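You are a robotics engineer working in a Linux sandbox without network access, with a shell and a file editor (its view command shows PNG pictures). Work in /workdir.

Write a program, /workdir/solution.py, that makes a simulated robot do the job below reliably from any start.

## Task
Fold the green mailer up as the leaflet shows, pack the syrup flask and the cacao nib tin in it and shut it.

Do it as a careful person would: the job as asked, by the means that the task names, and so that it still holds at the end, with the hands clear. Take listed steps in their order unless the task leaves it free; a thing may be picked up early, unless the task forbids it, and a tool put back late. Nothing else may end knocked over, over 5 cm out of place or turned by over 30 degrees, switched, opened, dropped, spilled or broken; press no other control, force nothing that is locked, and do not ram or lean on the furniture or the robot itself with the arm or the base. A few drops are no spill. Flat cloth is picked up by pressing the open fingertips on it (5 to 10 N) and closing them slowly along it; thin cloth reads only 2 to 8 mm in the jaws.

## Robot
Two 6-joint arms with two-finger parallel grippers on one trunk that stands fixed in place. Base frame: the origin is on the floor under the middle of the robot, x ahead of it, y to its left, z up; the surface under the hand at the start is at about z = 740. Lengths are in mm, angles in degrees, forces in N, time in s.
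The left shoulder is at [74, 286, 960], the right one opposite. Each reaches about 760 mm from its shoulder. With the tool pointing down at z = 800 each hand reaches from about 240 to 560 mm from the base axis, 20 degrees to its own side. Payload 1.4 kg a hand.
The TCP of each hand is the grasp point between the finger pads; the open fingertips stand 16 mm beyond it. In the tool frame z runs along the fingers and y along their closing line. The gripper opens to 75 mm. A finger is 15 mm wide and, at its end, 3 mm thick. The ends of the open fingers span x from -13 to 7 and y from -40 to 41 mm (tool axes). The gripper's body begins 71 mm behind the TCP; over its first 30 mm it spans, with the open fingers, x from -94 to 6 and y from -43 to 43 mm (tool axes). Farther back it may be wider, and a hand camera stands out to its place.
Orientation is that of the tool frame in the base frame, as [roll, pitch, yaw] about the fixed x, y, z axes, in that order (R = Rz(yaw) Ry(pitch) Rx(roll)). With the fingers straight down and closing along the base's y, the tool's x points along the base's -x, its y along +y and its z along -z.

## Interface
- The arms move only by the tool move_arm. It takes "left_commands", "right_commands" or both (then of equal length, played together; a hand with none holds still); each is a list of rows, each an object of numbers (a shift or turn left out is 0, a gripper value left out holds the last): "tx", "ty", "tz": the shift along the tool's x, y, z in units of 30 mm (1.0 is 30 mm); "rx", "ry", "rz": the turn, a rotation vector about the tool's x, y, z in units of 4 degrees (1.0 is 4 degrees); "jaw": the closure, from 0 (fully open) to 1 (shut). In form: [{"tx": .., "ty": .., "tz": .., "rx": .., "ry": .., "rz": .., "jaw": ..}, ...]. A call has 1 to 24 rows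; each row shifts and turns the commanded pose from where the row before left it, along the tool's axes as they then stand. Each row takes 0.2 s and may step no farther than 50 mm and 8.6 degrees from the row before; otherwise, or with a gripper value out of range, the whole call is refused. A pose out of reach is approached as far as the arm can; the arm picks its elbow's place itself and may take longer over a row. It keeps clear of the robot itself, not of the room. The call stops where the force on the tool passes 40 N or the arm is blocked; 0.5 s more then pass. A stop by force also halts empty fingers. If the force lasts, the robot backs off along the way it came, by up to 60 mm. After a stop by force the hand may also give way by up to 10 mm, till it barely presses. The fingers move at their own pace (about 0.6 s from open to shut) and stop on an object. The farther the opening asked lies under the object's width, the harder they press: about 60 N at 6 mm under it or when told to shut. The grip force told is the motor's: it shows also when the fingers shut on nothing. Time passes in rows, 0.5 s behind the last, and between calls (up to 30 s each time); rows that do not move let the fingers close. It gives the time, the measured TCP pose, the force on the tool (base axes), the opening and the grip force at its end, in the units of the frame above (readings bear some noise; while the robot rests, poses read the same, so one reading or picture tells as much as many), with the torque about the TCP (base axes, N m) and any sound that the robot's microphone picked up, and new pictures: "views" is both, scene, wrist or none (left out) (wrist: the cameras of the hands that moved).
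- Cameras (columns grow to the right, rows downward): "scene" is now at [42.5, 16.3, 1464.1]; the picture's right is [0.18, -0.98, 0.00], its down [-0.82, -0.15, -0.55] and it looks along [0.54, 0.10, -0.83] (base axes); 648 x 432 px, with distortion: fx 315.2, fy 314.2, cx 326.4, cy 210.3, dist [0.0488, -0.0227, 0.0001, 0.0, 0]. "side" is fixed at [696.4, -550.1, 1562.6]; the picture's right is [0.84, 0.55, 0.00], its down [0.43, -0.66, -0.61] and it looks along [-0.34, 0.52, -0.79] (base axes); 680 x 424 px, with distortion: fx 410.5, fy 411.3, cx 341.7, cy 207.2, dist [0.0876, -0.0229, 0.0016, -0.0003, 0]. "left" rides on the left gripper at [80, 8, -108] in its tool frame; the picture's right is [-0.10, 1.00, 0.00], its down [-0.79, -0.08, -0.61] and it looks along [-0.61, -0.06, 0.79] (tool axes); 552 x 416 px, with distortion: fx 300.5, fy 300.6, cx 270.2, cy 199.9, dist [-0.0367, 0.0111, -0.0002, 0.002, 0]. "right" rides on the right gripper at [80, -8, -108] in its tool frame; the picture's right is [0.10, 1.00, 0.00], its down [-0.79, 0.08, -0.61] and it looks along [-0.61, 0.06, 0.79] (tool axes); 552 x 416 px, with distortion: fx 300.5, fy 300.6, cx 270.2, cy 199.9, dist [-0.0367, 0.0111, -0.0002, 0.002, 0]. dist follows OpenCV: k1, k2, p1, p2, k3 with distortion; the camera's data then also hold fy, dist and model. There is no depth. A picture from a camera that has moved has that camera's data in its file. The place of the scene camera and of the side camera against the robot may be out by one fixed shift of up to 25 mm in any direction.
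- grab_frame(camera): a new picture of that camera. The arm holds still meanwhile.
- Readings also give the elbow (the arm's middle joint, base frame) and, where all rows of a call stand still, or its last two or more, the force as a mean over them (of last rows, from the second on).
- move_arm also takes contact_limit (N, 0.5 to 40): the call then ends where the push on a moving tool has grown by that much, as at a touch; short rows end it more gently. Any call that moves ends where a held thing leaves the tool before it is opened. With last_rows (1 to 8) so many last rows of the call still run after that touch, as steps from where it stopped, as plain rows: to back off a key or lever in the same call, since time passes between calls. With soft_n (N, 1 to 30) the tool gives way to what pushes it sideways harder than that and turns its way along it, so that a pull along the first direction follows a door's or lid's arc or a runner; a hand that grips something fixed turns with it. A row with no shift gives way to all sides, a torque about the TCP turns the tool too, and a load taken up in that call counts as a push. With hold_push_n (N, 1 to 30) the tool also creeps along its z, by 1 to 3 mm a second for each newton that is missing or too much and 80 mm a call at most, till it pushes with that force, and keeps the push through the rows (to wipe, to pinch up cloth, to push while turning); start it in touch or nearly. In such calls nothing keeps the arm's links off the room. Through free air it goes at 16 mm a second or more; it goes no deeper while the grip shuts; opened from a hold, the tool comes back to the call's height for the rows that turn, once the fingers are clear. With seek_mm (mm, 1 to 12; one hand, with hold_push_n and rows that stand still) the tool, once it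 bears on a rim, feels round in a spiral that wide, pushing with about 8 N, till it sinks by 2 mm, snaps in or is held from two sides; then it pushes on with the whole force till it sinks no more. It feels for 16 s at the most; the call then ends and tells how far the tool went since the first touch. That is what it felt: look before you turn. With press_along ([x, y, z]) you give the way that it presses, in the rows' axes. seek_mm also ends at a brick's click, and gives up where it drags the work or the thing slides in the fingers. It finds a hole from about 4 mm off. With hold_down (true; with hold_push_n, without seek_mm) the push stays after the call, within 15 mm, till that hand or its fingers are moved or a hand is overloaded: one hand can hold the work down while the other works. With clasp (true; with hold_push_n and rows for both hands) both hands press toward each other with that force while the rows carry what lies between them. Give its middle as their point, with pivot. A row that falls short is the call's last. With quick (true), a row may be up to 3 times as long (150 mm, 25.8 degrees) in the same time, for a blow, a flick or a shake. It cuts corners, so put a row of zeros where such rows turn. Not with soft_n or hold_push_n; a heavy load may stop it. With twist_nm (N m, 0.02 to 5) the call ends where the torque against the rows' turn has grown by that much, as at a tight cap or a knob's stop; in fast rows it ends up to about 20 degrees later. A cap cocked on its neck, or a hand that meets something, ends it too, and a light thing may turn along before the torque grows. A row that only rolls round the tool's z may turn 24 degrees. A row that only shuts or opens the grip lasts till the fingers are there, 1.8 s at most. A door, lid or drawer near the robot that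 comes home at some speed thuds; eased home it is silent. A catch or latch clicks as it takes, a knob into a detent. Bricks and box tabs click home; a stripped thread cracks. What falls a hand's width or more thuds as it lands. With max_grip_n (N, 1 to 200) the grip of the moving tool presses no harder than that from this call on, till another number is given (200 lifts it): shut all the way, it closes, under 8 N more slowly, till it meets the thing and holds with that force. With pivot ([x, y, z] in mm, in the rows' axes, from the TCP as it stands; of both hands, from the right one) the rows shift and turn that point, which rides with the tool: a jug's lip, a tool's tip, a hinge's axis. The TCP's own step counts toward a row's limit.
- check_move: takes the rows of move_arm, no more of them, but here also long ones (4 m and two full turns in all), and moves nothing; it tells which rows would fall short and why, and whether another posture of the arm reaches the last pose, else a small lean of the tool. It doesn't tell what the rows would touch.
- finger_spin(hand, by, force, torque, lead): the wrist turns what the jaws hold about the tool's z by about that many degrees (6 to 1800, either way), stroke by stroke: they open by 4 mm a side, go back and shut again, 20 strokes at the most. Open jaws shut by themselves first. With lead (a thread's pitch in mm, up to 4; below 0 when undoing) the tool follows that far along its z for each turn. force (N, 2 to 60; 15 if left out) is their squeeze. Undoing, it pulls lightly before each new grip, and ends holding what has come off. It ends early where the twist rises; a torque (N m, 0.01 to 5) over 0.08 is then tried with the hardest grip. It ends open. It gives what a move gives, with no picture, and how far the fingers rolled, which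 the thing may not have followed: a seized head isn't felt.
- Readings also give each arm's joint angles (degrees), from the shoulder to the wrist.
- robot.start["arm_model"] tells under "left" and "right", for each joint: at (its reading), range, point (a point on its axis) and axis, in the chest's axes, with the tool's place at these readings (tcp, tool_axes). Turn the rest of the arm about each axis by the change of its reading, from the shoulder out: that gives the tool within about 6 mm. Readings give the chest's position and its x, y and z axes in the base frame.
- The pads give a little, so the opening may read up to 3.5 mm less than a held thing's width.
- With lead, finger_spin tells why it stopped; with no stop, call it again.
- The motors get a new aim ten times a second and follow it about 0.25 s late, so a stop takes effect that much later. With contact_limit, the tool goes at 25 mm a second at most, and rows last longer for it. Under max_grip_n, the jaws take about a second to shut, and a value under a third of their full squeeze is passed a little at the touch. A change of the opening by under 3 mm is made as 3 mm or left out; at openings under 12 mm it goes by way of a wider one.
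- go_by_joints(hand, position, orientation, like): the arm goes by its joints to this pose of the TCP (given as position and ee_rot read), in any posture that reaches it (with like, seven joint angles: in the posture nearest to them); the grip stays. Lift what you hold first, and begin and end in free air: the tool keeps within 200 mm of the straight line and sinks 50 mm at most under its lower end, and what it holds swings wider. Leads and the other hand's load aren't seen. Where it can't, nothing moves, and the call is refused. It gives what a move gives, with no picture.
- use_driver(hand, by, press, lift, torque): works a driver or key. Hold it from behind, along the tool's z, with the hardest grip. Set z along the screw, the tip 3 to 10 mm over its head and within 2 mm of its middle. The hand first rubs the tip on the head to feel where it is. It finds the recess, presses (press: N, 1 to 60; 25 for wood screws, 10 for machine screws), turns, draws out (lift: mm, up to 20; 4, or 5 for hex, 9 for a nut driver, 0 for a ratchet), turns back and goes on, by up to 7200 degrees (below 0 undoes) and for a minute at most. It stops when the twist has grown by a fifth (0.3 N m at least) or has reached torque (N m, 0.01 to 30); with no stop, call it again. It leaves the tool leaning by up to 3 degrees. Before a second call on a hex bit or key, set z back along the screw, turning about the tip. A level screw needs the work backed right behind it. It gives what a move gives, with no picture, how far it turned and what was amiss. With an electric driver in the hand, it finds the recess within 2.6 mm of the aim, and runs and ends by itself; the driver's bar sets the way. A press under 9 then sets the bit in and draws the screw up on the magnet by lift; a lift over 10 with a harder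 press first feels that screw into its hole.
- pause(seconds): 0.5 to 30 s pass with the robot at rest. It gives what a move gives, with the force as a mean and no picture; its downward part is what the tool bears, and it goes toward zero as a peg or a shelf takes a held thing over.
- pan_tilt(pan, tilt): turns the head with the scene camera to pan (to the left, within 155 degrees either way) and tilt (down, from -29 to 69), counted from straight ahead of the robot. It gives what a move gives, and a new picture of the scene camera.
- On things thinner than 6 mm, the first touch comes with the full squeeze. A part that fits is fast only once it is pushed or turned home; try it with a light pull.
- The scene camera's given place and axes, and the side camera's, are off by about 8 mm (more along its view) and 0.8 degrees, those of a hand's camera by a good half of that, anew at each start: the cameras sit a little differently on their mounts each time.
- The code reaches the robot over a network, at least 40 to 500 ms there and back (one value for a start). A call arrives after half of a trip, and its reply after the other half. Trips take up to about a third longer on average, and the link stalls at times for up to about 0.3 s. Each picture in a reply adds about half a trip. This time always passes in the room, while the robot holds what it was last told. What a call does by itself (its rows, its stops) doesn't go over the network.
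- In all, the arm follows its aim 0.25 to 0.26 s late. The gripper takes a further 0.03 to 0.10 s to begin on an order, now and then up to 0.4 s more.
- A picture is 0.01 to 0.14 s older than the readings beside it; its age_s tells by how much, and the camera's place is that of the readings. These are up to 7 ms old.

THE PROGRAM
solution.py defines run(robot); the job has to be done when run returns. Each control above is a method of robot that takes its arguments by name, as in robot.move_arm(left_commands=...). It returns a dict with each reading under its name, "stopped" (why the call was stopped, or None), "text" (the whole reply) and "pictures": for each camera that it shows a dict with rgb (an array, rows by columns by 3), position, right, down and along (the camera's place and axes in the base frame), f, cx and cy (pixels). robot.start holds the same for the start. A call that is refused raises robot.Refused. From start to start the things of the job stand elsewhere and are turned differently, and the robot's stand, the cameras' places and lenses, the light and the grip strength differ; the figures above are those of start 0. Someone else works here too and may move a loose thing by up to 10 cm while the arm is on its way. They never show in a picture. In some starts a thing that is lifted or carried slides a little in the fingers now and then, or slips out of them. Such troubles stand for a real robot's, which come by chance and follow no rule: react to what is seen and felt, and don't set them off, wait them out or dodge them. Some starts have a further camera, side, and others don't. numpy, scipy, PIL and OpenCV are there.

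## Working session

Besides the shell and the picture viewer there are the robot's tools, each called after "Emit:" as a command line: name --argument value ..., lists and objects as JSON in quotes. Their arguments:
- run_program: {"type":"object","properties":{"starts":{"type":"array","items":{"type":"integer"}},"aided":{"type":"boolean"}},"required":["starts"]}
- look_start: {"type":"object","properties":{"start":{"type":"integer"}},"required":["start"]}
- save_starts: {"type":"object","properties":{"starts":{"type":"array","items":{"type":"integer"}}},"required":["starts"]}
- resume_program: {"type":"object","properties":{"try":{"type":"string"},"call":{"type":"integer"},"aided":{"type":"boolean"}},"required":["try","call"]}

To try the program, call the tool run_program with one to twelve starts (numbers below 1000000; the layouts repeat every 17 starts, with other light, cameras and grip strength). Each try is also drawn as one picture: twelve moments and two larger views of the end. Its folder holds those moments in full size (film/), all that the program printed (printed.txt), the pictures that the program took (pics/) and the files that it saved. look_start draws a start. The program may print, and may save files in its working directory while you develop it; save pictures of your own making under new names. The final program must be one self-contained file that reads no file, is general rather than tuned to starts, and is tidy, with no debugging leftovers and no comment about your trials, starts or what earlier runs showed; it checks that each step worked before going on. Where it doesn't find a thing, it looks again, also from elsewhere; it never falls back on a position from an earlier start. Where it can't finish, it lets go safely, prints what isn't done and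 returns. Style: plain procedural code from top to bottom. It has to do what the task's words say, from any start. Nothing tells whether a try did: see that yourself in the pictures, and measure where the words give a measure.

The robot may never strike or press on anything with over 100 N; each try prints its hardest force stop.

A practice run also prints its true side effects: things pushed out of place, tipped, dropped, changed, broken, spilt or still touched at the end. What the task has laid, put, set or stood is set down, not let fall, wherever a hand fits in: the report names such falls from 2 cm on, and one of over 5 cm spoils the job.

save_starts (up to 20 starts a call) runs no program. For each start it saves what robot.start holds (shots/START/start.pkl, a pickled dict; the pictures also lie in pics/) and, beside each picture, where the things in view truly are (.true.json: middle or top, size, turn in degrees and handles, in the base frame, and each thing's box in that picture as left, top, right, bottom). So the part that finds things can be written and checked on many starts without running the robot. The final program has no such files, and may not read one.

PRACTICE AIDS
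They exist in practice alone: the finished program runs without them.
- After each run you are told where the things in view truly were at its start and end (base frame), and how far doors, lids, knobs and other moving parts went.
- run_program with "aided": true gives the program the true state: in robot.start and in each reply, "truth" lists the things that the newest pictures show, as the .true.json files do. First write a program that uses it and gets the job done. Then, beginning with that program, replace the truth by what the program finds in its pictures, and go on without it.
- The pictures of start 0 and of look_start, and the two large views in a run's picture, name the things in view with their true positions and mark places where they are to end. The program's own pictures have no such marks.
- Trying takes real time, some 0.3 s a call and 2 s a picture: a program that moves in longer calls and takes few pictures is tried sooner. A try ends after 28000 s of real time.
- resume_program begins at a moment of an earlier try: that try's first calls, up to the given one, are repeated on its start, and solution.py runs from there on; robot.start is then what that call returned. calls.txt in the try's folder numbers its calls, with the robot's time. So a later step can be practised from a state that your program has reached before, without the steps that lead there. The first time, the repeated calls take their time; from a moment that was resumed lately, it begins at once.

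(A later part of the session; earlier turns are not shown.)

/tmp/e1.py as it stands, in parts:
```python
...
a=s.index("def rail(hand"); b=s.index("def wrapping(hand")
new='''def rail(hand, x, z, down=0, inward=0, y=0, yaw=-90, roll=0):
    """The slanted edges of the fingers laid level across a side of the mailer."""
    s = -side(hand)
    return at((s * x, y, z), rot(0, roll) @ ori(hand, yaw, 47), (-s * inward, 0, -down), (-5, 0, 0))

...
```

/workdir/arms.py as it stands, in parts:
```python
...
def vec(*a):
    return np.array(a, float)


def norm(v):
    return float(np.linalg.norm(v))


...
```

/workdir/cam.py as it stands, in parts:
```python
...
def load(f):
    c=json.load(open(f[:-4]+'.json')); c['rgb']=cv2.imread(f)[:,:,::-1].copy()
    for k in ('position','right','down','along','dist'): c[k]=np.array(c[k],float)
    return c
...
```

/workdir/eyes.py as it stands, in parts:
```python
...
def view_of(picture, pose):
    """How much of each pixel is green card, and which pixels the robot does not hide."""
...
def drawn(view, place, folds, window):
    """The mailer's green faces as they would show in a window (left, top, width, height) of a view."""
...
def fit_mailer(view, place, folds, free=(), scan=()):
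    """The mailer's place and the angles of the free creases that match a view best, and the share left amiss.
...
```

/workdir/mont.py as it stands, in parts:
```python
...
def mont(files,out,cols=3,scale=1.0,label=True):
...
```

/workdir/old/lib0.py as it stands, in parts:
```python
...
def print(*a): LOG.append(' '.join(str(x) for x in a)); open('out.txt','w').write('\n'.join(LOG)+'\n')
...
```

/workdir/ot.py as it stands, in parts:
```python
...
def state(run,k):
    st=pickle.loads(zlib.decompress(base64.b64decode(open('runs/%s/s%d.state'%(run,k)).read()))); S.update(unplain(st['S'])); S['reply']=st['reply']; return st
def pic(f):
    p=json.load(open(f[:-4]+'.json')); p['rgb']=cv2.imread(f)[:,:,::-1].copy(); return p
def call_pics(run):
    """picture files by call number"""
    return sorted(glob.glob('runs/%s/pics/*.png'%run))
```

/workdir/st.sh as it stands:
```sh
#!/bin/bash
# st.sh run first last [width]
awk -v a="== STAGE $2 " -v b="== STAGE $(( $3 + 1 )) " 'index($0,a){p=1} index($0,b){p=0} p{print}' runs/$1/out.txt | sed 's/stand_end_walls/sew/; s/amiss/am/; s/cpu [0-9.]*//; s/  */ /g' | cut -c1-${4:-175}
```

```bash
cd /workdir && ./st.sh 049_start129 14 14 210 | head -70; echo; ./st.sh 049_start111 13 14 210
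```

```text
== STAGE 14 shut_lid call 326 t 658.6 real 2382
327 SURVEY shut_lid:808 (405 2 -88) true (388 -5 741 -89 0) am 0.05 tuck 64/59 | 
328 t666 tuck_in:773 r(-2 15 222) lag(-1 -1 -1) F(0 1 1) o68 | 
329 t668 tuck_in:775 r(-2 5 174) lag(-1 -6 3) F(2 -2 2) o68 | syrup=(417 -17 754 -89 0) lid=10 tuck=93
330 t669 tuck_in:776 r(-2 9 158) lag(-1 -3 1) F(2 -2 5) o68 | lid=12 tuck=122
331 t670 tuck_in:777 r(-3 7 148) lag(0 -1 9) F(0 1 3) o46 | box=(389 -4 741 -89 0) syrup=(418 -16 754 -89 0) cacao=(417 -7 775 -89 0) lid=8 tuck=128
332 t671 tuck_in:777 r(-3 8 151) lag(0 -3 16) F(0 -1 0) o46 | box=(388 -5 741 -89 0) syrup=(417 -17 754 -89 0) cacao=(416 -8 775 -89 0) lid=5 tuck=125
333 t672 tuck_in:777 r(-2 9 153) lag(-1 -4 21) F(0 0 0) o46 | syrup=(417 -18 754 -89 0) cacao=(416 -9 775 -89 0)
334 t673 tuck_in:777 r(-1 9 155) lag(-2 -4 23) F(0 3 0) o46 | box=(388 -6 741 -89 0) syrup=(416 -19 754 -89 0) cacao=(416 -10 775 -89 0) lid=3 tuck=123
335 t675 tuck_in:778 r(-3 -5 143) lag(0 -7 2) F(1 2 3) o46 | lid=13 tuck=127
336 t676 tuck_in:778 r(-5 -18 127) lag(2 -12 3) F(0 2 5) o46 | lid=27
337 t677 tuck_in:778 r(-6 -29 109) lag(4 -18 4) F(0 3 4) o46 | lid=40
338 t678 tuck_in:778 r(-6 -44 93) lag(7 -13 5) F(-1 2 2) o46 | box=(379 -6 741 -89 0) syrup=(408 -18 754 -89 0) cacao=(408 -9 775 -89 0) lid=53
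339 t680 tuck_in:778 r(-7 -45 90) lag(10 -12 -7) F(1 -1 1) o46 | box=(380 -5 741 -89 0) syrup=(409 -17 754 -90 0) cacao=(408 -8 775 -89 0) !! stopped in row 1 (right hand): the held thing left the tool; the com
 WITHDRAW stopped in row 1 (right hand): the held thing left the tool; the commanded pose is now the measured one
341 
342 t681 withdraw:832 r(-10 -26 103) lag(0 0 0) F(1 -1 2) o46 | 
343 t683 withdraw:833 r(28 -39 155) lag(3 1 2) F(-1 1 0) o46 | box=(376 -14 741 -87 0) syrup=(403 -25 754 -88 0) cacao=(402 -16 775 -88 0) lid=33 tuck=89
344 t684 withdraw:834 r(30 -42 159) lag(1 4 6) F(0 1 1) o46 | syrup=(403 -26 754 -88 0) tuck=83
345 t688 withdraw:836 r(336 -131 198) lag(1 1 -3) F(0 1 1) o46 | box=(381 -55 741 -75 0) syrup=(408 -56 754 -76 0) cacao=(406 -48 775 -76 0) lid=28 tuck=74
346 t689 RESEAT right (-1 0 3) (-1 1 0) (0 0 0) (0 0 0) None
347 t690 RESEAT left (0 0 0) (0 0 0) (0 0 0) (0 0 0) None
350 t697 view_from:41 l(-114 -119 211) lag(1 -1 -1) F(-2 -3 0) o54 | 
352 t700 park:21 l(-506 -153 211) lag(1 -1 -1) F(1 -1 0) o54 | 
353 t705 view_from:41 r(108 -130 211) lag(-2 0 -1) F(2 -3 -1) o46 | 
355 t709 park:21 r(490 -199 207) lag(4 3 3) F(-1 0 0) o46 | 
355 SURVEY shut_lid:808 (405 2 -88) true (381 -55 741 -75 0) am 0.55 tuck 64/74 | 
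 WITHDRAW the mailer is not seen as expected
357 
358 t713 withdraw:836 r(338 -129 195) lag(-1 0 0) F(0 1 1) o46 | 
359 t715 withdraw:836 l(-344 -102 196) lag(1 1 -1) F(0 0 0) o54 | 
362 t722 view_from:41 l(-114 -121 210) lag(1 0 0) F(-2 -1 -1) o54 | 
364 t725 park:21 l(-504 -153 209) lag(-1 0 1) F(2 -1 -2) o54 | 
365 t731 view_from:41 r(109 -130 208) lag(-2 0 2) F(1 -2 -1) o46 | 
367 t734 park:21 r(492 -196 210) lag(2 0 0) F(-2 -2 0) o46 | 
367 SURVEY shut_lid:808 (405 2 -88) true (381 -55 741 -75 0) am 0.56 tuck 64/74 | 
 WITHDRAW the mailer is not seen as expected
369 
370 t740 withdraw:836 r(337 -129 194) lag(-1 -1 1) F(0 1 1) o46 | 
371 t742 withdraw:836 l(-341 -102 196) lag(-2 2 -1) F(0 -1 -1) o54 | 
374 t749 view_from:41 l(-115 -121 210) lag(1 0 0) F(-1 -2 -1) o54 | 
376 t752 park:21 l(-502 -157 211) lag(-3 3 -1) F(2 0 -1) o54 | 
377 t757 view_from:41 r(107 -128 208) lag(0 -1 2) F(1 0 1) o46 | 
379 t761 park:21 r(490 -198 209) lag(4 2 1) F(-1 -2 -1) o46 | 
379 SURVEY shut_lid:808 (405 2 -88) true (381 -55 741 -75 0) am 0.55 tuck 64/74 | 
 WITHDRAW the mailer is not seen as expected
381 
382 t766 withdraw:836 r(337 -129 195) lag(0 0 0) F(0 0 0) o46 | 
383 t768 withdraw:836 l(-343 -98 197) lag(1 -2 -2) F(-1 0 0) o54 | 
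 WITHDRAW the mailer is not seen as expected
385 
== END t 767.7 real 2726

== STAGE 13 crease_tuck call 281 t 654.9 real 2457
282 SURVEY crease_tuck:752 (393 1 -89) true (394 0 741 -89 0) am 0.00 tuck -4/0 | 
283 t660 crease_tuck:753 r(67 58 274) lag(1 -1 -5) F(-1 3 2) o50 | 
284 t662 crease_tuck:754 r(38 58 217) lag(2 -1 -2) F(0 0 0) o50 | 
285 t664 crease_tuck:755 r(39 56 215) lag(1 0 0) F(0 2 1) o2 | cacao=(396 -4 775 -90 0)
286 t668 crease_tuck:756 r(37 137 154) lag(3 1 -8) F(1 -2 7) o2 | box=(412 -1 776 -88 39) syrup=(443 -6 768 -88 39) cacao=(456 -4 784 -88 39) front=91 lid=3 tuck=117
287 t671 crease_tuck:758 r(42 31 200) lag(-2 -3 -1) F(1 1 0) o2 | box=(388 -2 744 -90 2) syrup=(417 -8 755 -90 2) cacao=(418 -7 776 -90 2) lid=-2 tuck=62
288 t672 crease_tuck:759 r(40 29 198) lag(0 -1 0) F(-1 0 0) o40 | box=(387 -2 741 -90 0) syrup=(417 -8 754 -90 0) cacao=(416 -6 775 -90 0)
289 t674 crease_tuck:760 r(192 -10 224) lag(1 -1 -2) F(-1 1 1) o40 | 
290 SURVEY crease_tuck:762 (388 -1 -90) true (387 -2 741 -90 0) am 0.01 tuck 60/61 | 
== RESULT 13 crease_tuck True | box=(387 -2 741 -90 0) syrup=(417 -8 754 -90 0) cacao=(416 -6 775 -90 0) Llin=88 Ltop=92 Lfe=90 Lwal=90 Rlin=89 Lbe=90 back=90 Lwin=94 front=91 lid=-1 Rbe=90 Rwal=90 Rfe=90 Rtop=
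== STAGE 14 shut_lid call 290 t 674.5 real 2543
291 SURVEY shut_lid:808 (388 -1 -89) true (387 -2 741 -90 0) am 0.03 tuck 60/61 | 
292 t681 tuck_in:773 r(-1 15 222) lag(-2 -1 -1) F(1 1 0) o68 | 
293 t684 tuck_in:775 r(0 3 174) lag(-3 -4 3) F(0 1 3) o68 | syrup=(416 -8 754 -90 0) lid=10 tuck=93
294 t685 tuck_in:776 r(1 5 161) lag(-4 1 -2) F(2 -3 4) o68 | box=(388 -1 741 -90 0) syrup=(416 -7 754 -90 0) lid=12 tuck=115
295 t686 tuck_in:777 r(-1 4 157) lag(-2 1 0) F(0 0 3) o46 | lid=10 tuck=120
296 t688 tuck_in:778 r(-2 -13 146) lag(-1 1 -1) F(1 1 3) o46 | box=(385 -1 741 -90 0) syrup=(414 -7 754 -90 0) cacao=(413 -6 775 -90 0) lid=18 tuck=122
297 t690 tuck_in:778 r(-3 -26 131) lag(-1 2 -4) F(2 2 6) o46 | lid=30
298 t692 tuck_in:778 r(-3 -36 113) lag(-1 3 -5) F(2 0 6) o46 | lid=43
299 t693 tuck_in:778 r(-4 -44 91) lag(0 6 -2) F(2 0 6) o46 | box=(386 0 741 -90 0) syrup=(415 -7 754 -90 0) cacao=(414 -5 775 -90 0) lid=58
300 t694 tuck_in:778 r(-4 -47 75) lag(1 9 1) F(0 1 4) o46 | lid=70
301 t696 tuck_in:786 r(-1 -15 84) lag(-3 8 8) F(-1 2 1) o53 | box=(384 -1 741 -90 0) syrup=(413 -8 754 -90 0) cacao=(412 -6 775 -90 0) lid=82 tuck=97
302 t698 tuck_in:787 r(2 -13 80) lag(-6 4 7) F(1 0 1) o66 | box=(383 -2 741 -90 0) syrup=(412 -8 754 -90 0) cacao=(411 -7 775 -90 0) lid=84 tuck=95
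303 t700 shut_lid:813 r(-2 -18 75) lag(-1 -4 -6) F(2 1 16) o66 | box=(375 -2 741 -89 0) syrup=(404 -8 754 -89 0) cacao=(403 -7 775 -89 0) front=89 lid=91 tuck=88
304 t702 shut_lid:816 r(1 -30 144) lag(-4 8 6) F(1 -1 -1) o66 | 
305 t706 park:21 r(338 -103 195) lag(0 2 0) F(0 -1 0) o66 | 
306 SURVEY shut_lid:818 (373 -2 -89) true (375 -2 741 -89 0) am 0.00 | 
307 t711 lid_from_side:793 l(-190 9 131) lag(0 1 -1) F(1 -1 0) o75 | 
309 t718 park:21 l(-341 -79 194) lag(-2 3 1) F(-1 -1 -1) o75 | 
309 SIDE (96 108) true 91 88 place (371 -4 -90) am 0.02
== RESULT 14 shut_lid True | box=(375 -2 741 -89 0) syrup=(404 -8 754 -89 0) cacao=(403 -7 775 -89 0) Llin=88 Ltop=92 Lfe=90 Lwal=90 Rlin=89 Lbe=90 back=91 Lwin=94 front=89 lid=91 Rbe=90 Rwal=90 Rfe=90 Rtop=90 
== END t 717.8 real 2687
```

```bash
cd /workdir && for s in 113 121 122 124 130; do echo "--- $s"; ./st.sh 049_start$s 14 14 400 | grep -E "tuck_in|shut_lid:813|SIDE" | sed -E 's/(syrup|cacao)=\([^)]*\)//g' | cut -c1-150; done; cat dry.py
```

```text
--- 113
313 t690 tuck_in:773 r(0 13 224) lag(-3 1 -4) F(0 -2 0) o68 | 
314 t692 tuck_in:775 r(0 5 181) lag(-3 -5 -4) F(0 -3 2) o68 |   back=91 lid=10 tuck=85
315 t693 tuck_in:776 r(2 5 164) lag(-5 1 -4) F(1 -2 5) o68 | lid=13 tuck=113
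316 t694 tuck_in:776 r(1 4 162) lag(-4 2 -6) F(1 -1 6) o68 | tuck=116
317 t696 tuck_in:777 r(0 3 157) lag(-3 2 1) F(-1 2 2) o46 | lid=9 tuck=121
318 t697 tuck_in:778 r(-1 -12 145) lag(-2 1 -1) F(-1 3 3) o46 | lid=20
319 t698 tuck_in:778 r(-1 -26 129) lag(-4 1 -1) F(-2 3 2) o46 | lid=32
320 t700 tuck_in:778 r(-1 -36 110) lag(-6 2 -1) F(2 0 4) o46 | lid=44
321 t701 tuck_in:778 r(-1 -44 92) lag(-7 5 1) F(0 1 4) o46 | lid=57 tuck=119
322 t702 tuck_in:778 r(-1 -46 75) lag(-8 7 4) F(2 -1 4) o46 | lid=67
323 t705 tuck_in:786 r(7 -17 83) lag(-8 11 10) F(-1 1 2) o54 | box=(370 2 741 -88 0)   lid=81 tuck=98
324 t706 tuck_in:787 r(7 -15 80) lag(-9 7 7) F(1 0 2) o66 |  lid=84 tuck=96
325 t708 shut_lid:813 r(7 -22 71) lag(-10 0 -2) F(2 0 14) o66 | box=(365 1 741 -88 0)   lid=91 tuck=88
331 SIDE (96 70) true 91 88 place (377 -2 -89) am 0.02
--- 121
334 t718 tuck_in:773 r(-3 15 224) lag(0 -1 -4) F(0 1 0) o68 | 
335 t720 tuck_in:775 r(-1 4 176) lag(-2 -5 0) F(0 1 2) o68 |   lid=10 tuck=95
336 t721 tuck_in:776 r(0 7 164) lag(-3 -1 -4) F(1 -2 4) o68 |  tuck=115
337 t722 tuck_in:776 r(-2 7 162) lag(-1 -1 -7) F(1 -1 4) o68 | tuck=118
338 t723 tuck_in:776 r(-1 8 159) lag(-2 -2 -7) F(0 1 4) o68 | tuck=123
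339 t725 tuck_in:777 r(-2 9 151) lag(-1 -4 7) F(1 1 1) o44 | box=(392 -2 741 -90 0)   lid=4 tuck=134
340 t726 tuck_in:777 r(0 9 153) lag(-3 -4 11) F(0 -1 0) o44 | box=(390 -3 741 -90 0)   lid=2 tuck=131
341 t727 tuck_in:777 r(0 9 154) lag(-3 -4 15) F(0 0 1) o44 | 
342 t728 tuck_in:777 r(0 9 158) lag(-3 -4 14) F(0 2 1) o44 | box=(390 -4 741 -90 0) tuck=128
343 t730 tuck_in:778 r(-1 -6 148) lag(-2 -6 -4) F(0 2 3) o44 | lid=12
344 t731 tuck_in:778 r(-2 -22 131) lag(-3 -8 -6) F(4 2 6) o45 | lid=26
345 t733 tuck_in:778 r(-3 -33 113) lag(-3 -10 -7) F(2 1 6) o45 | box=(390 -3 741 -90 0) lid=40
346 t734 tuck_in:778 r(-4 -44 91) lag(-3 -7 -4) F(1 1 4) o45 | box=(389 -3 741 -90 0)  lid=57 tuck=125
347 t735 tuck_in:778 r(-4 -48 76) lag(-2 -2 -2) F(1 0 1) o45 | box=(388 -2 741 -90 0)   lid=68
348 t738 tuck_in:786 r(2 -16 86) lag(-6 8 8) F(-1 1 2) o51 | box=(386 -2 741 -90 0)   lid=79 tuck=99
349 t739 tuck_in:787 r(2 -14 83) lag(-6 4 6) F(0 -1 3) o66 | box=(385 -2 741 -90 0)  lid=82 tuck=97
350 t741 shut_lid:813 r(1 -18 73) lag(-4 -4 -4) F(2 2 16) o66 | box=(383 -2 741 -90 0)   lid=91 tuck=88
356 SIDE (104 68) true 91 88 place (382 3 -90) am 0.04
--- 122
275 t692 tuck_in:773 r(-2 14 222) lag(-1 0 -2) F(0 0 0) o68 | 
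276 t694 tuck_in:775 r(-2 5 178) lag(-1 -6 -1) F(0 -1 2) o68 |  lid=9 tuck=90
277 t696 tuck_in:776 r(-1 9 161) lag(-2 -3 -1) F(1 -1 4) o68 |  tuck=116
278 t698 tuck_in:777 r(-3 8 159) lag(0 -3 -1) F(1 1 3) o46 |  tuck=121
279 t699 tuck_in:778 r(-3 -9 146) lag(0 -2 -1) F(0 3 5) o46 |  lid=19
280 t701 tuck_in:778 r(-2 -24 130) lag(-1 -2 -2) F(0 3 3) o46 | lid=32
281 t702 tuck_in:778 r(-4 -33 113) lag(1 -4 -5) F(1 1 5) o46 | lid=44
282 t704 tuck_in:778 r(-4 -43 91) lag(1 -2 -1) F(2 -1 4) o47 | box=(392 2 741 -90 0) lid=60 tuck=117
283 t705 tuck_in:778 r(-3 -46 77) lag(1 1 0) F(-1 1 2) o46 | box=(392 2 741 -89 0)  lid=68
284 t708 tuck_in:786 r(3 -16 82) lag(-6 10 12) F(0 1 2) o53 | box=(389 1 741 -89 0)   lid=82 tuck=97
285 t710 tuck_in:787 r(5 -16 80) lag(-8 7 10) F(0 -1 2) o66 | box=(387 0 741 -89 0)   lid=84
286 t713 shut_lid:813 r(0 -19 74) lag(-3 -3 -5) F(3 1 15) o66 | box=(384 0 741 -89 0)   lid=91 tuck=88
292 SIDE (104 48) true 91 88 place (382 -6 -90) am 0.03
--- 124
314 t708 tuck_in:773 r(0 11 221) lag(-3 3 -1) F(0 -2 -1) o68 | 
315 t710 tuck_in:775 r(1 3 174) lag(-4 -3 3) F(0 1 2) o68 |  lid=8 tuck=92
316 t711 tuck_in:776 r(3 4 157) lag(-6 2 3) F(1 -5 4) o68 | lid=10 tuck=115
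317 t712 tuck_in:776 r(2 5 158) lag(-5 1 4) F(1 -5 3) o68 | 
318 t714 tuck_in:777 r(0 6 153) lag(-3 0 4) F(1 2 3) o45 | box=(403 0 741 -88 0)   lid=7 tuck=123
319 t715 tuck_in:777 r(1 6 154) lag(-4 0 7) F(1 -2 0) o45 | 
320 t716 tuck_in:777 r(1 5 155) lag(-4 0 10) F(0 2 1) o45 | tuck=121
321 t718 tuck_in:778 r(0 -8 147) lag(-3 -3 -3) F(0 3 5) o45 | lid=17
322 t719 tuck_in:778 r(-1 -24 132) lag(-4 -3 -6) F(1 3 5) o45 | lid=29
323 t721 tuck_in:778 r(-2 -39 110) lag(-4 1 -4) F(1 0 6) o45 | lid=47
324 t722 tuck_in:778 r(-1 -51 85) lag(-6 10 5) F(1 0 4) o46 | lid=68 tuck=114
325 t724 tuck_in:778 r(1 -52 70) lag(-10 17 11) F(1 -2 3) o45 | lid=76
326 t725 tuck_in:786 r(8 -22 78) lag(-7 12 8) F(-1 0 1) o53 | box=(399 -2 741 -87 0)   lid=87 tuck=93
327 t727 tuck_in:787 r(8 -20 74) lag(-7 7 7) F(1 -1 3) o66 | lid=89 tuck=90
328 t729 shut_lid:813 r(4 -20 74) lag(-7 -2 -5) F(1 3 13) o66 | box=(399 -2 741 -88 0)  lid=91 tuck=88
334 SIDE (98 101) true 91 88 place (392 -5 -88) am 0.03
--- 130
281 t627 tuck_in:773 r(-2 14 221) lag(-1 0 -1) F(-1 3 0) o68 | 
282 t629 tuck_in:775 r(-2 5 177) lag(-1 -6 0) F(1 1 3) o68 |  back=91 lid=9 tuck=91
283 t630 tuck_in:776 r(-1 7 159) lag(-2 -1 0) F(1 -3 4) o68 | lid=12 tuck=118
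284 t632 tuck_in:777 r(-2 6 151) lag(-1 -1 6) F(0 1 3) o45 | box=(375 4 741 -89 0)   lid=8 tuck=128
285 t633 tuck_in:777 r(-1 6 152) lag(-2 -1 11) F(0 0 0) o45 | box=(374 4 741 -89 0)
286 t634 tuck_in:777 r(-1 7 155) lag(-2 -2 14) F(0 1 0) o45 | box=(374 3 741 -89 0)   lid=5 tuck=125
287 t635 tuck_in:777 r(-1 8 156) lag(-2 -2 16) F(-1 0 0) o45 | 
288 t636 tuck_in:778 r(-1 -7 146) lag(-2 -4 -2) F(2 4 6) o45 | lid=15
289 t638 tuck_in:778 r(-2 -22 130) lag(-2 -6 -3) F(2 2 6) o45 | lid=28
290 t640 tuck_in:778 r(-2 -36 109) lag(-3 -5 -1) F(2 2 6) o45 | lid=44 tuck=123
291 t641 tuck_in:778 r(-2 -44 90) lag(-4 -2 3) F(0 1 4) o45 | lid=59 tuck=120
292 t642 tuck_in:778 r(-3 -48 76) lag(-3 2 4) F(-1 2 2) o45 | box=(372 4 741 -88 0)   lid=67
293 t644 tuck_in:786 r(3 -16 83) lag(-6 9 11) F(-1 -1 1) o52 | box=(370 4 741 -88 0)   lid=81 tuck=98
294 t646 tuck_in:787 r(4 -15 80) lag(-6 6 10) F(0 -1 2) o66 | box=(369 3 741 -88 0)   lid=84 tuck=95
295 t648 shut_lid:813 r(3 -19 71) lag(-6 -3 -2) F(2 1 14) o66 | box=(367 3 741 -88 0)   front=89 lid=91 tuck=88
301 SIDE (104 64) true 91 88 place (375 -2 -89) am 0.03
"""python3 dry.py layout [first:last step] [frames]: run the program against a kinematic stand-in and report clearances"""
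import sys,os,numpy as np,cv2,pickle,inspect
import model
from model import *
from mont import mont
np.set_printoptions(precision=0,suppress=True,linewidth=200)
lay=int(sys.argv[1]); first,lastk=[int(a) for a in (sys.argv[2] if len(sys.argv)>2 else '0:99').split(':')]
want=[int(a) for a in sys.argv[3].split(',')] if len(sys.argv)>3 and sys.argv[3] else []
FAR=int(os.environ.get("FAR",600)); ALL=os.environ.get('ALL')
G={'__name__':'dry'}; src=''.join(open(f).read() for f in ('arms.py','cams.py','mailer.py','eyes.py','job.py')); st0=pickle.load(open('shots/%d/start.pkl'%lay,'rb'))
import truth as TR
T={t['name']:t for t in TR.truth(lay)} if isinstance(TR.truth(lay),list) else TR.truth(lay)
W={n:vec(*T[n]['centre'][:2],T[n]['yaw']) for n in ('green mailer','syrup flask','cacao nib tin')}
exec(compile(src,'solution.py','exec'),G); SS=G['S']
pend={}; gaps={h:75 for h in HANDS}; now={}; frames=[]; N=[0]; last=[None]; grip=[2]
rf=G['play']
def play(spots,*a): pend.update(spots); return rf(spots,*a)
G['play']=play
def survey(*a,**k):
    G['set_place'](SS['place'])
    for n in (*a,*k.get('scan',())): SS['folds'].setdefault(n,0)
    if inspect.stack()[1].function=='stand_end_walls': SS['folds'].update(front=SS['folds']['front']+2.5,back=SS['folds']['back']+3.5)
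    return SS['folds']
def calibrate(*a): SS['place']=W['green mailer'].copy()
class V:
    green=np.zeros((432,648),np.float32)
G.update(survey=survey,fit_mailer=lambda v,p,f,**k:(p,f,0),calibrate=calibrate,find_blank=lambda:(st0['pictures']['scene'],W['green mailer'].copy()),fit_flat=lambda *a:dict(pose=(np.zeros(3),np.eye(3))),
  fingertips=lambda *a:[],view_of=lambda *a:V,drawn=lambda *a:V.green,scene_view=lambda:V,wrist_view=lambda h:V,find_item=lambda v,n:W[n].copy(),in_mailer=lambda n:n in SS['packed'])
d0=G['drag']
def drag(ways,pull):
    d0(ways,pull)
    if len(ways)==2:
        a,b=ways['left'][-1],ways['right'][-1]; SS['place']=vec(*(a+b)[:2]/2,np.degrees(np.arctan2((b-a)[1],(b-a)[0])))
    else:
        w=list(ways.values())[0]
        for n in G['ITEMS']:
            if norm(W[n][:2]-w[0][:2])<5: W[n][:2]=w[-1][:2]
G['drag']=drag
class Fake:
    start=st0; t=0; Refused=KeyboardInterrupt
    def reply(s):
        r=dict(st0,stopped=None,text='',t=round(s.t,1)); r['heard']='click' if 'seat_wall' in [f.function for f in inspect.stack()] else None
        for h in now:
            p,R=G['commanded'](h,now[h]._replace(push=np.zeros(6))); r[h+'_position']=list(p-16*R[:,2]); r[h+'_ee_rot']=list(Rotation.from_matrix(R).as_euler('xyz',degrees=True)); r[h+'_opening']=gaps[h]
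            SS['command_dry']=1
        return r
    def pause(s,**k): s.t+=k['seconds']; return s.reply()
    def __getattr__(s,n): return lambda **k: s.reply()
    def move_arm(s,**k):
        hs=[h for h in HANDS if h+'_commands' in k]; n=len(k[hs[0]+'_commands']); s.t+=.2*n+.8; N[0]+=1
        st=[f for f in inspect.stack() if f.filename=='solution.py' and f.function not in('move','play','go','go_both','near','make_up','pinches','track','pinch','run','attempt','<listcomp>')]
        fn=st[0].function; off=len(''.join(open(f).read() for f in ('arms.py','cams.py','mailer.py','eyes.py')).split('\n'))-1
        for h in HANDS: now.setdefault(h,SS['aim'][h])
        for h in hs:
            for r in k[h+'_commands']:
                assert np.hypot(np.hypot(r['tx'],r['ty']),r['tz'])*30<=50 and np.hypot(np.hypot(r['rx'],r['ry']),r['rz'])*4<=8.6,(fn,r)
        w={}; B=SS['box'] if 'box' in SS and fn!='measure_arms' else box_frame(W['green mailer']); A1=SS.get('folds',{})
        state=repr((B,A1)); still=state==last[0]; last[0]=state
        def note(key,v):
            if key not in w or v[0]<w[key][0]: w[key]=v
        items={n[:5]:cuboid(*[(-v/2,v/2) for v in G['ITEMS'][n][:2]],(0,22))@rot(2,W[n][2]).T+[*W[n][:2],740] for n in G['ITEMS'] if n not in SS['packed']}
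        for i in sorted(set(range(n-1,-1,-1 if n<8 else -2))):
            for h in hs:
                now[h]=pend[h][i]; r=k[h+'_commands'][i]
                if 'jaw' in r: gaps[h]=max(75*(1-r['jaw']),52 if fn=='pick' else 8 if fn in('wrap','sink_tabs') else 2)
            act={h:arm_parts(h,(now[h].p-now[h].R@now[h].point,now[h].R),gaps[h]) for h in HANDS}
            cp={h:G['commanded'](h,now[h]) for h in HANDS}; com={h:arm_parts(h,cp[h],gaps[h]) for h in HANDS}
            box=box_parts(A1,B)
            note('hands',clearance(act['left'],act['right'],40)+(i,)); note('cmd',clearance(com['left'],com['right'],30)+(i,))
            for h in hs:
                q,m=ik(h,cp[h]); note('ik',(round(m),h[0],np.int32(q),i))
                note('plate',clearance({k:v for k,v in com[h].items() if k not in('upper',)},{'':PLATE},40)+(h[0],i))
                big={k:v for k,v in act[h].items() if not k.endswith('.0')}
                note('table',min((round(v[:,2].min()-740,1),k,h[0],i) for k,v in big.items()))
                if fn not in('pick','pack'): note('item',clearance(big,items,25)+(h[0],i))
            for h in HANDS:
                big={k:v for k,v in act[h].items() if not k.endswith('.0')}
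                if i==n-1 or still: note('box'+h[0],clearance(big,box,15)+(i,))
        note("far",(-round(max(v[:,0].max() for v in box.values()))*(fn.startswith("fold_") or fn.startswith("crease")),)); note('boxitem',clearance(box,items,25)); note('boxplate',clearance(box,{'':PLATE},25))
        lim=dict(hands=25,cmd=15,ik=10,plate=15,table=5,boxl=4,boxr=4,far=-FAR,item=15,boxitem=15,boxplate=20)
        o=['| %s %s'%(k,' '.join(str(x) for x in v)) for k,v in w.items() if v[0]<lim[k]]
        if o or ALL: print(N[0],'t%.0f'%s.t,fn,st[0].lineno-off,''.join(h[0] for h in hs),n,*o)
        if N[0] in want:
            g=[(act['left'],(200,140,90)),(act['right'],(90,140,220)),(box,(90,190,90)),(items,(60,60,160)),({'':PLATE},(120,120,120))]; L=B[0]+[0,0,70]; zoom=float(os.environ.get('Z',750))
            for e in ((-700,0,330),(-80,-750,200),(-60,0,900)):
                im=render(g[:4] if e[0]<-500 else g,L+e,L,(440,360),zoom); cv2.putText(im,str(N[0]),(4,16),0,.6,(0,0,0)); frames.append(im)
        return s.reply()
at0=G['attempt']; K=[0]
PRE={3:((350,0,-90),{}),4:((368,5,-90),dict(front=71,back=56))}
PRE[5]=PRE[4]
PRE[6]=((368,0,-90),{'front':55,'back':55,'left front ear':80,'left back ear':80})
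PRE[7]=((368,0,-90),{**PRE[6][1],'right front ear':80,'right back ear':80})
PRE[8]=((368,0,-90),{**PRE[7][1],'right wall':62,'back':46})
PRE[9]=((368,0,-90),{**PRE[7][1],'front':88,'back':88,**{'right '+k:90 for k in('wall','top','lining','front ear','back ear')}})
PRE[10]=((368,0,-90),{'front':90,'back':90,**{h+' '+k:90 for h in HANDS for k in('wall','top','lining','front ear','back ear')}})
PRE[11]=PRE[12]=PRE[10]
PRE[13]=((385,0,-90),{**PRE[10][1],'left wing':93,'right wing':93})
PRE[14]=((385,0,-90),{**PRE[13][1],'tuck':60,'lid':0})
def attempt(step,*a):
    k=K[0]; K[0]+=1
    if k<first or k>lastk: return True
    if k==first and k>0:
        G['set_place'](PRE[k][0] if k in PRE else W['green mailer']); SS['folds']=dict(PRE[k][1]) if k in PRE else {}; SS['limit']=float(os.environ.get('LIM',660))
        if os.environ.get('P'): G['set_place'](eval(os.environ['P']))
        if k>2:
            for n,s in zip(G['ITEMS'],(1,-1)): W[n][:2]=400,430*s
        if k>10: SS['packed']=list(G['ITEMS'])[:k-10]
        for h in HANDS: now[h]=SS['aim'][h]=spot((vec(290,340*side(h),935),DOWN)); SS['command'][h]=G['commanded'](h,now[h])
        SS['reply']=SS['robot'].reply()
    r=step(*a); print('==',k,step.__name__,*a,r,'t%.0f'%SS['robot'].t,'calls',N[0],SS['place']); return True
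G['attempt']=attempt
G['tip']=lambda h:(now[h].p-now[h].R@now[h].point,now[h].R) if h in now else G['corrected'](h,G['reading'](h))
G['run'](Fake())
if frames: mont(frames,'v/a.png',3)
```

```bash
cd /workdir && cat ot.py; ls runs/049_start122/ runs/049_start122/pics | tail -50 | tr '\n' ' '; cat mont.py
```

```text
"""offline helpers: load a stage state and pictures"""
import json,glob,sys,time,pickle,zlib,base64,re,os
exec(''.join(open(f).read() for f in ('arms.py','cams.py','mailer.py','eyes.py','job.py')))
import mont
np.set_printoptions(precision=1,suppress=True,linewidth=200)
def unplain(x):
    if isinstance(x,tuple) and x and isinstance(x[0],str) and x[0]=='Spot': return Spot(*x[1:])
    if isinstance(x,dict): return {k:unplain(v) for k,v in x.items()}
    return x
def state(run,k):
    st=pickle.loads(zlib.decompress(base64.b64decode(open('runs/%s/s%d.state'%(run,k)).read()))); S.update(unplain(st['S'])); S['reply']=st['reply']; return st
def pic(f):
    p=json.load(open(f[:-4]+'.json')); p['rgb']=cv2.imread(f)[:,:,::-1].copy(); return p
def call_pics(run):
    """picture files by call number"""
    return sorted(glob.glob('runs/%s/pics/*.png'%run))
300_scene.json 300_scene.png 308_scene.json 308_scene.png 309_scene.json 309_scene.png 324_scene.json 324_scene.png 326_left.json 326_left.png 328_scene.json 328_scene.png 329_scene.json 329_scene.png 331_left.json 331_left.png 334_right.json 334_right.png 336_side.json 336_side.png 337_scene.json 337_scene.png 340_scene.json 340_scene.png 341_scene.json 341_scene.png 343_left.json 343_left.png 346_right.json 346_right.png 348_side.json 348_side.png 349_scene.json 349_scene.png 352_scene.json 352_scene.png 353_scene.json 353_scene.png 355_left.json 355_left.png 358_right.json 358_right.png 360_side.json 360_side.png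 361_scene.json 361_scene.png 364_side.json 364_side.png 365_scene.json 365_scene.png import sys,cv2,numpy as np,glob
def mont(files,out,cols=3,scale=1.0,label=True):
    ims=[]
    for f in files:
        im=cv2.imread(f) if isinstance(f,str) else f
        if scale!=1: im=cv2.resize(im,None,fx=scale,fy=scale,interpolation=cv2.INTER_AREA if scale<1 else cv2.INTER_CUBIC)
        if label and isinstance(f,str): cv2.putText(im,f.split('/')[-1][:-4],(4,14),0,0.5,(0,0,255),1,cv2.LINE_AA)
        ims.append(im)
    h=max(i.shape[0] for i in ims); w=max(i.shape[1] for i in ims)
    cols=min(cols,len(ims)); rows=-(-len(ims)//cols)
    M=np.zeros((rows*h,cols*w,3),np.uint8)
    for k,i in enumerate(ims): M[k//cols*h:k//cols*h+i.shape[0],k%cols*w:k%cols*w+i.shape[1]]=i
    cv2.imwrite(out,M)
if __name__=='__main__':
    mont(sys.argv[3:],'v/a.png',int(sys.argv[1]),float(sys.argv[2]))
```

```bash
cd /workdir && cat > /tmp/t1.py <<'E'
exec(open('ot.py').read())
ims=[]
for s in (111,113,121,122,124,130):
    run='049_start%d'%s; state(run,14)
    R=[r for r in pickle.load(open('runs/%s/rec.pkl'%run,'rb')) if r['scan']==('lid','tuck')][0]
    f=[f for f in call_pics(run) if f.endswith('left.png')]
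    f=min(f,key=lambda f:norm(vec(*json.load(open(f[:-4]+'.json'))['position'])-R['picture']['position']))
    p=pic(f); v=view_of(p,R['pose']); v=v._replace(known=np.float32(np.unpackbits(R['known'])[:v.green.size].reshape(v.green.shape)))
    o=[]
    for lid,tuck in ((90,90),(85,95),(80,100),(70,105),(90,60),(90,75),(84,60)):
        pl,fo,am=fit_mailer(v,R['place'],{**R['folds'],'lid':lid,'tuck':tuck})
        w=(drawn(v,pl,fo,(0,0,552,416))-v.green)*v.known
        o.append('%d/%d:%.0f'%(lid,tuck,(cv2.GaussianBlur(w,(0,0),.8)**2).sum()))
    print(s,*o)
    im=p['rgb'][:,:,::-1].copy(); pl,fo,am=fit_mailer(v,R['place'],{**R['folds'],'lid':90,'tuck':90})
    c=cv2.findContours(np.uint8(drawn(v,pl,fo,(0,0,552,416))>.5),cv2.RETR_LIST,cv2.CHAIN_APPROX_NONE)[0]; cv2.drawContours(im,c,-1,(0,0,255),1); ims.append(im)
mont.mont(ims,'v/a.png',3,.8)
E
python3 /tmp/t1.py
```

```text
111 90/90:3933 85/95:4249 80/100:4676 70/105:5253 90/60:3960 90/75:3932 84/60:4371
113 90/90:2279 85/95:2621 80/100:3044 70/105:3682 90/60:2310 90/75:2283 84/60:2752
121 90/90:4274 85/95:4619 80/100:4973 70/105:5296 90/60:4309 90/75:4282 84/60:4729
122 90/90:3494 85/95:3802 80/100:4118 70/105:4372 90/60:3521 90/75:3495 84/60:3917
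124 90/90:3166 85/95:3478 80/100:3852 70/105:4230 90/60:3189 90/75:3170 84/60:3591
130 90/90:2580 85/95:2924 80/100:3301 70/105:3678 90/60:2612 90/75:2588 84/60:3059
```

View /workdir/v/a.png

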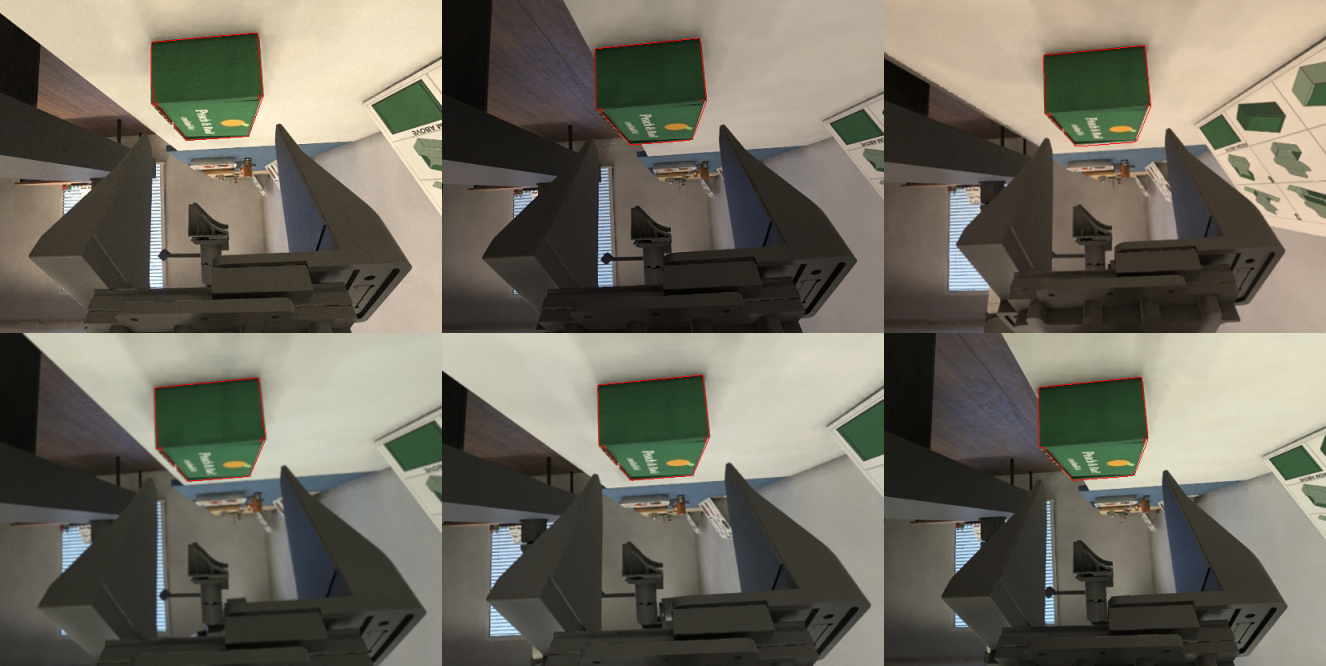

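```bash
cd /workdir && for s in 102 111 113 121 122 124 129 130; do grep -E "RESULT (4|5|6|7|8|9|11|12|13) " runs/049_start$s/out.txt | python3 -c "
import sys,re
o=[]
for l in sys.stdin:
    g=lambda k:(re.search(r'\b'+k+r'=(\([^)]*\)|\S+)',l) or [0,'-'])[1]
    b=g('box').strip('()').split()
    o.append('%s:(%s %s %s)f%s b%s'%(l.split()[2],b[0],b[1],b[3],g('front'),g('back'))+(' L%s/%s'%(g('Lfe'),g('Lbe')) if l.split()[2] in '567' else ''))
print('$s',' '.join(o))"; done; grep -h "SURVEY close_right_wall" runs/049*/out.txt | grep Lfe | cut -c1-200; grep -h "CAL" runs/049*/out.txt
```

```text
102 4:(372 2 -90)f69 b52 5:(372 2 -90)f53 b45 L82/79 6:(372 2 -90)f53 b46 L82/76 7:(372 2 -90)f53 b44 L82/76
111 4:(373 4 -89)f70 b54 5:(373 4 -89)f54 b46 L85/87 6:(373 4 -89)f55 b46 L85/81 7:(373 4 -89)f54 b45 L85/81 8:(372 4 -88)f88 b90 9:(387 -3 -87)f89 b90 11:(388 -3 -86)f89 b89 12:(394 0 -89)f89 b90 13:(387 -2 -90)f91 b90
113 4:(352 8 -90)f70 b55 5:(352 8 -89)f54 b48 L86/80 6:(352 8 -89)f54 b48 L85/80 7:(352 8 -89)f54 b46 L85/80 8:(348 6 -88)f88 b88 9:(348 6 -89)f89 b89 11:(348 6 -88)f89 b89 12:(378 4 -89)f89 b90 13:(374 3 -88)f91 b89
121 4:(368 4 -90)f70 b53 5:(368 4 -90)f54 b46 L89/81 6:(368 4 -90)f54 b46 L89/81 7:(368 4 -90)f54 b45 L89/81 8:(367 7 -89)f90 b88 9:(371 -1 -90)f90 b89 11:(373 -2 -90)f90 b89 12:(391 -2 -91)f90 b90 13:(394 -1 -90)f91 b90
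122 4:(371 -3 -88)f70 b55 5:(371 -3 -88)f54 b48 L88/82 6:(372 -3 -88)f55 b48 L87/75 7:(371 -3 -88)f55 b47 L87/75 8:(370 -4 -87)f88 b90 9:(375 -5 -87)f89 b89 11:(373 -5 -86)f89 b89 12:(391 0 -89)f89 b90 13:(392 2 -89)f91 b90
124 4:(371 2 -89)f71 b55 5:(371 2 -89)f54 b46 L87/83 6:(372 2 -89)f55 b46 L87/76 7:(372 2 -89)f55 b45 L87/76 8:(370 0 -88)f88 b88 9:(371 -8 -88)f89 b89 11:(373 -9 -88)f89 b89 12:(401 -1 -88)f89 b89 13:(404 0 -88)f91 b90
129 4:(351 -4 -91)f71 b55 5:(351 -4 -91)f55 b46 L84/80 6:(351 -4 -91)f55 b45 L84/80 7:(351 -4 -91)f55 b44 L84/80 8:(349 -5 -90)f88 b90 9:(361 -11 -88)f89 b89 11:(361 -11 -88)f89 b89 12:(376 -7 -89)f89 b89 13:(388 -5 -89)f91 b90
130 4:(356 11 -89)f70 b55 5:(356 11 -89)f54 b47 L86/78 6:(356 11 -89)f54 b46 L84/78 7:(356 11 -89)f54 b45 L84/78 8:(354 10 -88)f88 b89 9:(357 7 -88)f89 b89 11:(354 7 -88)f89 b89 12:(378 4 -89)f89 b89 13:(376 4 -89)f91 b90
127   SURVEY close_right_wall:567 (375 8 -89) true (372 2 741 -90 0) amiss 0.00 back 43/44 front 54/53 Rwal 58/59 Rtop -0/-1 Rlin 0/-1 Lfe 82/82 Lbe 78/76 cpu 2.0 | 
164   SURVEY close_right_wall:567 (357 5 -93) true (354 0 741 -94 0) amiss 0.00 back 63/64 front 70/70 Rwal 52/54 Rtop -1/-1 Rlin 3/-1 Lfe 79/77 Lbe 74/72 cpu 2.3 | 
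178   SURVEY close_right_wall:567 (357 5 -92) true (354 -1 741 -93 0) amiss 0.00 back 64/64 front 70/70 Rwal 51/54 Rtop -2/-1 Rlin 5/-1 Lfe 78/79 Lbe 74/72 cpu 2.4 | 
193   SURVEY close_right_wall:567 (360 4 -92) true (356 -1 741 -93 0) amiss 0.00 back 64/64 front 69/70 Rwal 50/54 Rtop 2/-1 Rlin 3/-1 Lfe 80/79 Lbe 73/71 cpu 2.2 | 
122   SURVEY close_right_wall:567 (371 5 -89) true (373 4 741 -89 0) amiss 0.00 back 43/45 front 56/54 Rwal 60/60 Rtop -0/-1 Rlin -1/-1 Lfe 85/85 Lbe 83/81 cpu 2.3 | 
162   SURVEY close_right_wall:567 (365 4 -90) true (352 8 741 -89 0) amiss 0.00 back 44/46 front 55/54 Rwal 58/60 Rtop 5/-1 Rlin -5/-1 Lfe 87/85 Lbe 82/80 cpu 2.1 | 
129   SURVEY close_right_wall:567 (371 9 -89) true (368 4 741 -90 0) amiss 0.00 back 43/45 front 54/54 Rwal 59/60 Rtop -1/-1 Rlin 1/-1 Lfe 91/89 Lbe 83/81 cpu 1.8 | 
163   SURVEY close_right_wall:567 (372 9 -89) true (368 4 741 -90 0) amiss 0.00 back 65/65 front 69/68 Rwal 55/57 Rtop 3/-1 Rlin -3/-1 Lfe 91/89 Lbe 84/81 cpu 2.3 | 
179   SURVEY close_right_wall:567 (372 9 -89) true (369 4 741 -90 0) amiss 0.00 back 64/65 front 69/69 Rwal 54/57 Rtop 5/-1 Rlin -3/-1 Lfe 93/89 Lbe 84/81 cpu 2.1 | 
127   SURVEY close_right_wall:567 (372 -4 -89) true (371 -3 741 -88 0) amiss 0.00 back 46/47 front 56/55 Rwal 60/61 Rtop -2/-1 Rlin 0/-1 Lfe 88/87 Lbe 77/75 cpu 2.1 | 
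142   SURVEY close_right_wall:567 (368 1 -90) true (372 2 741 -89 0) amiss 0.00 back 44/45 front 56/55 Rwal 58/60 Rtop 8/-1 Rlin -8/-1 Lfe 89/87 Lbe 78/76 cpu 2.1 | 
161   SURVEY close_right_wall:567 (367 2 -90) true (351 -4 741 -91 0) amiss 0.00 back 41/44 front 56/55 Rwal 56/58 Rtop 6/-1 Rlin -5/-1 Lfe 85/84 Lbe 83/80 cpu 2.5 | 
136   SURVEY close_right_wall:567 (366 6 -90) true (356 11 741 -89 0) amiss 0.00 back 44/45 front 55/54 Rwal 59/60 Rtop 0/-1 Rlin 0/-1 Lfe 88/84 Lbe 80/78 cpu 2.2 | 
  CAL [8, 8] [9, 10] rms 1.51 (322 -103 -81) true (317 -108 741 -82 0) cpu 1.7
  CAL [8, 8] [10, 10] rms 0.75 (369 41 -87) true (372 40 741 -87 0) cpu 2.2
  CAL [8, 8] [10, 10] rms 0.76 (467 -62 -110) true (455 -57 741 -110 0) cpu 2.3
  CAL [8, 8] [10, 10] rms 0.74 (290 6 -88) true (287 2 741 -89 0) cpu 2.8
  CAL [8, 8] [10, 10] rms 0.75 (394 126 -65) true (391 128 741 -64 0) cpu 2.2
  CAL [8, 8] [9, 10] rms 0.80 (350 100 -118) true (353 101 741 -117 0) cpu 2.2
  CAL [8, 8] [10, 10] rms 0.81 (392 -21 -120) true (376 -27 741 -122 0) cpu 1.8
  CAL [7, 8] [10, 10] rms 1.54 (464 -64 -110) true (455 -57 741 -110 0) cpu 2.1
```

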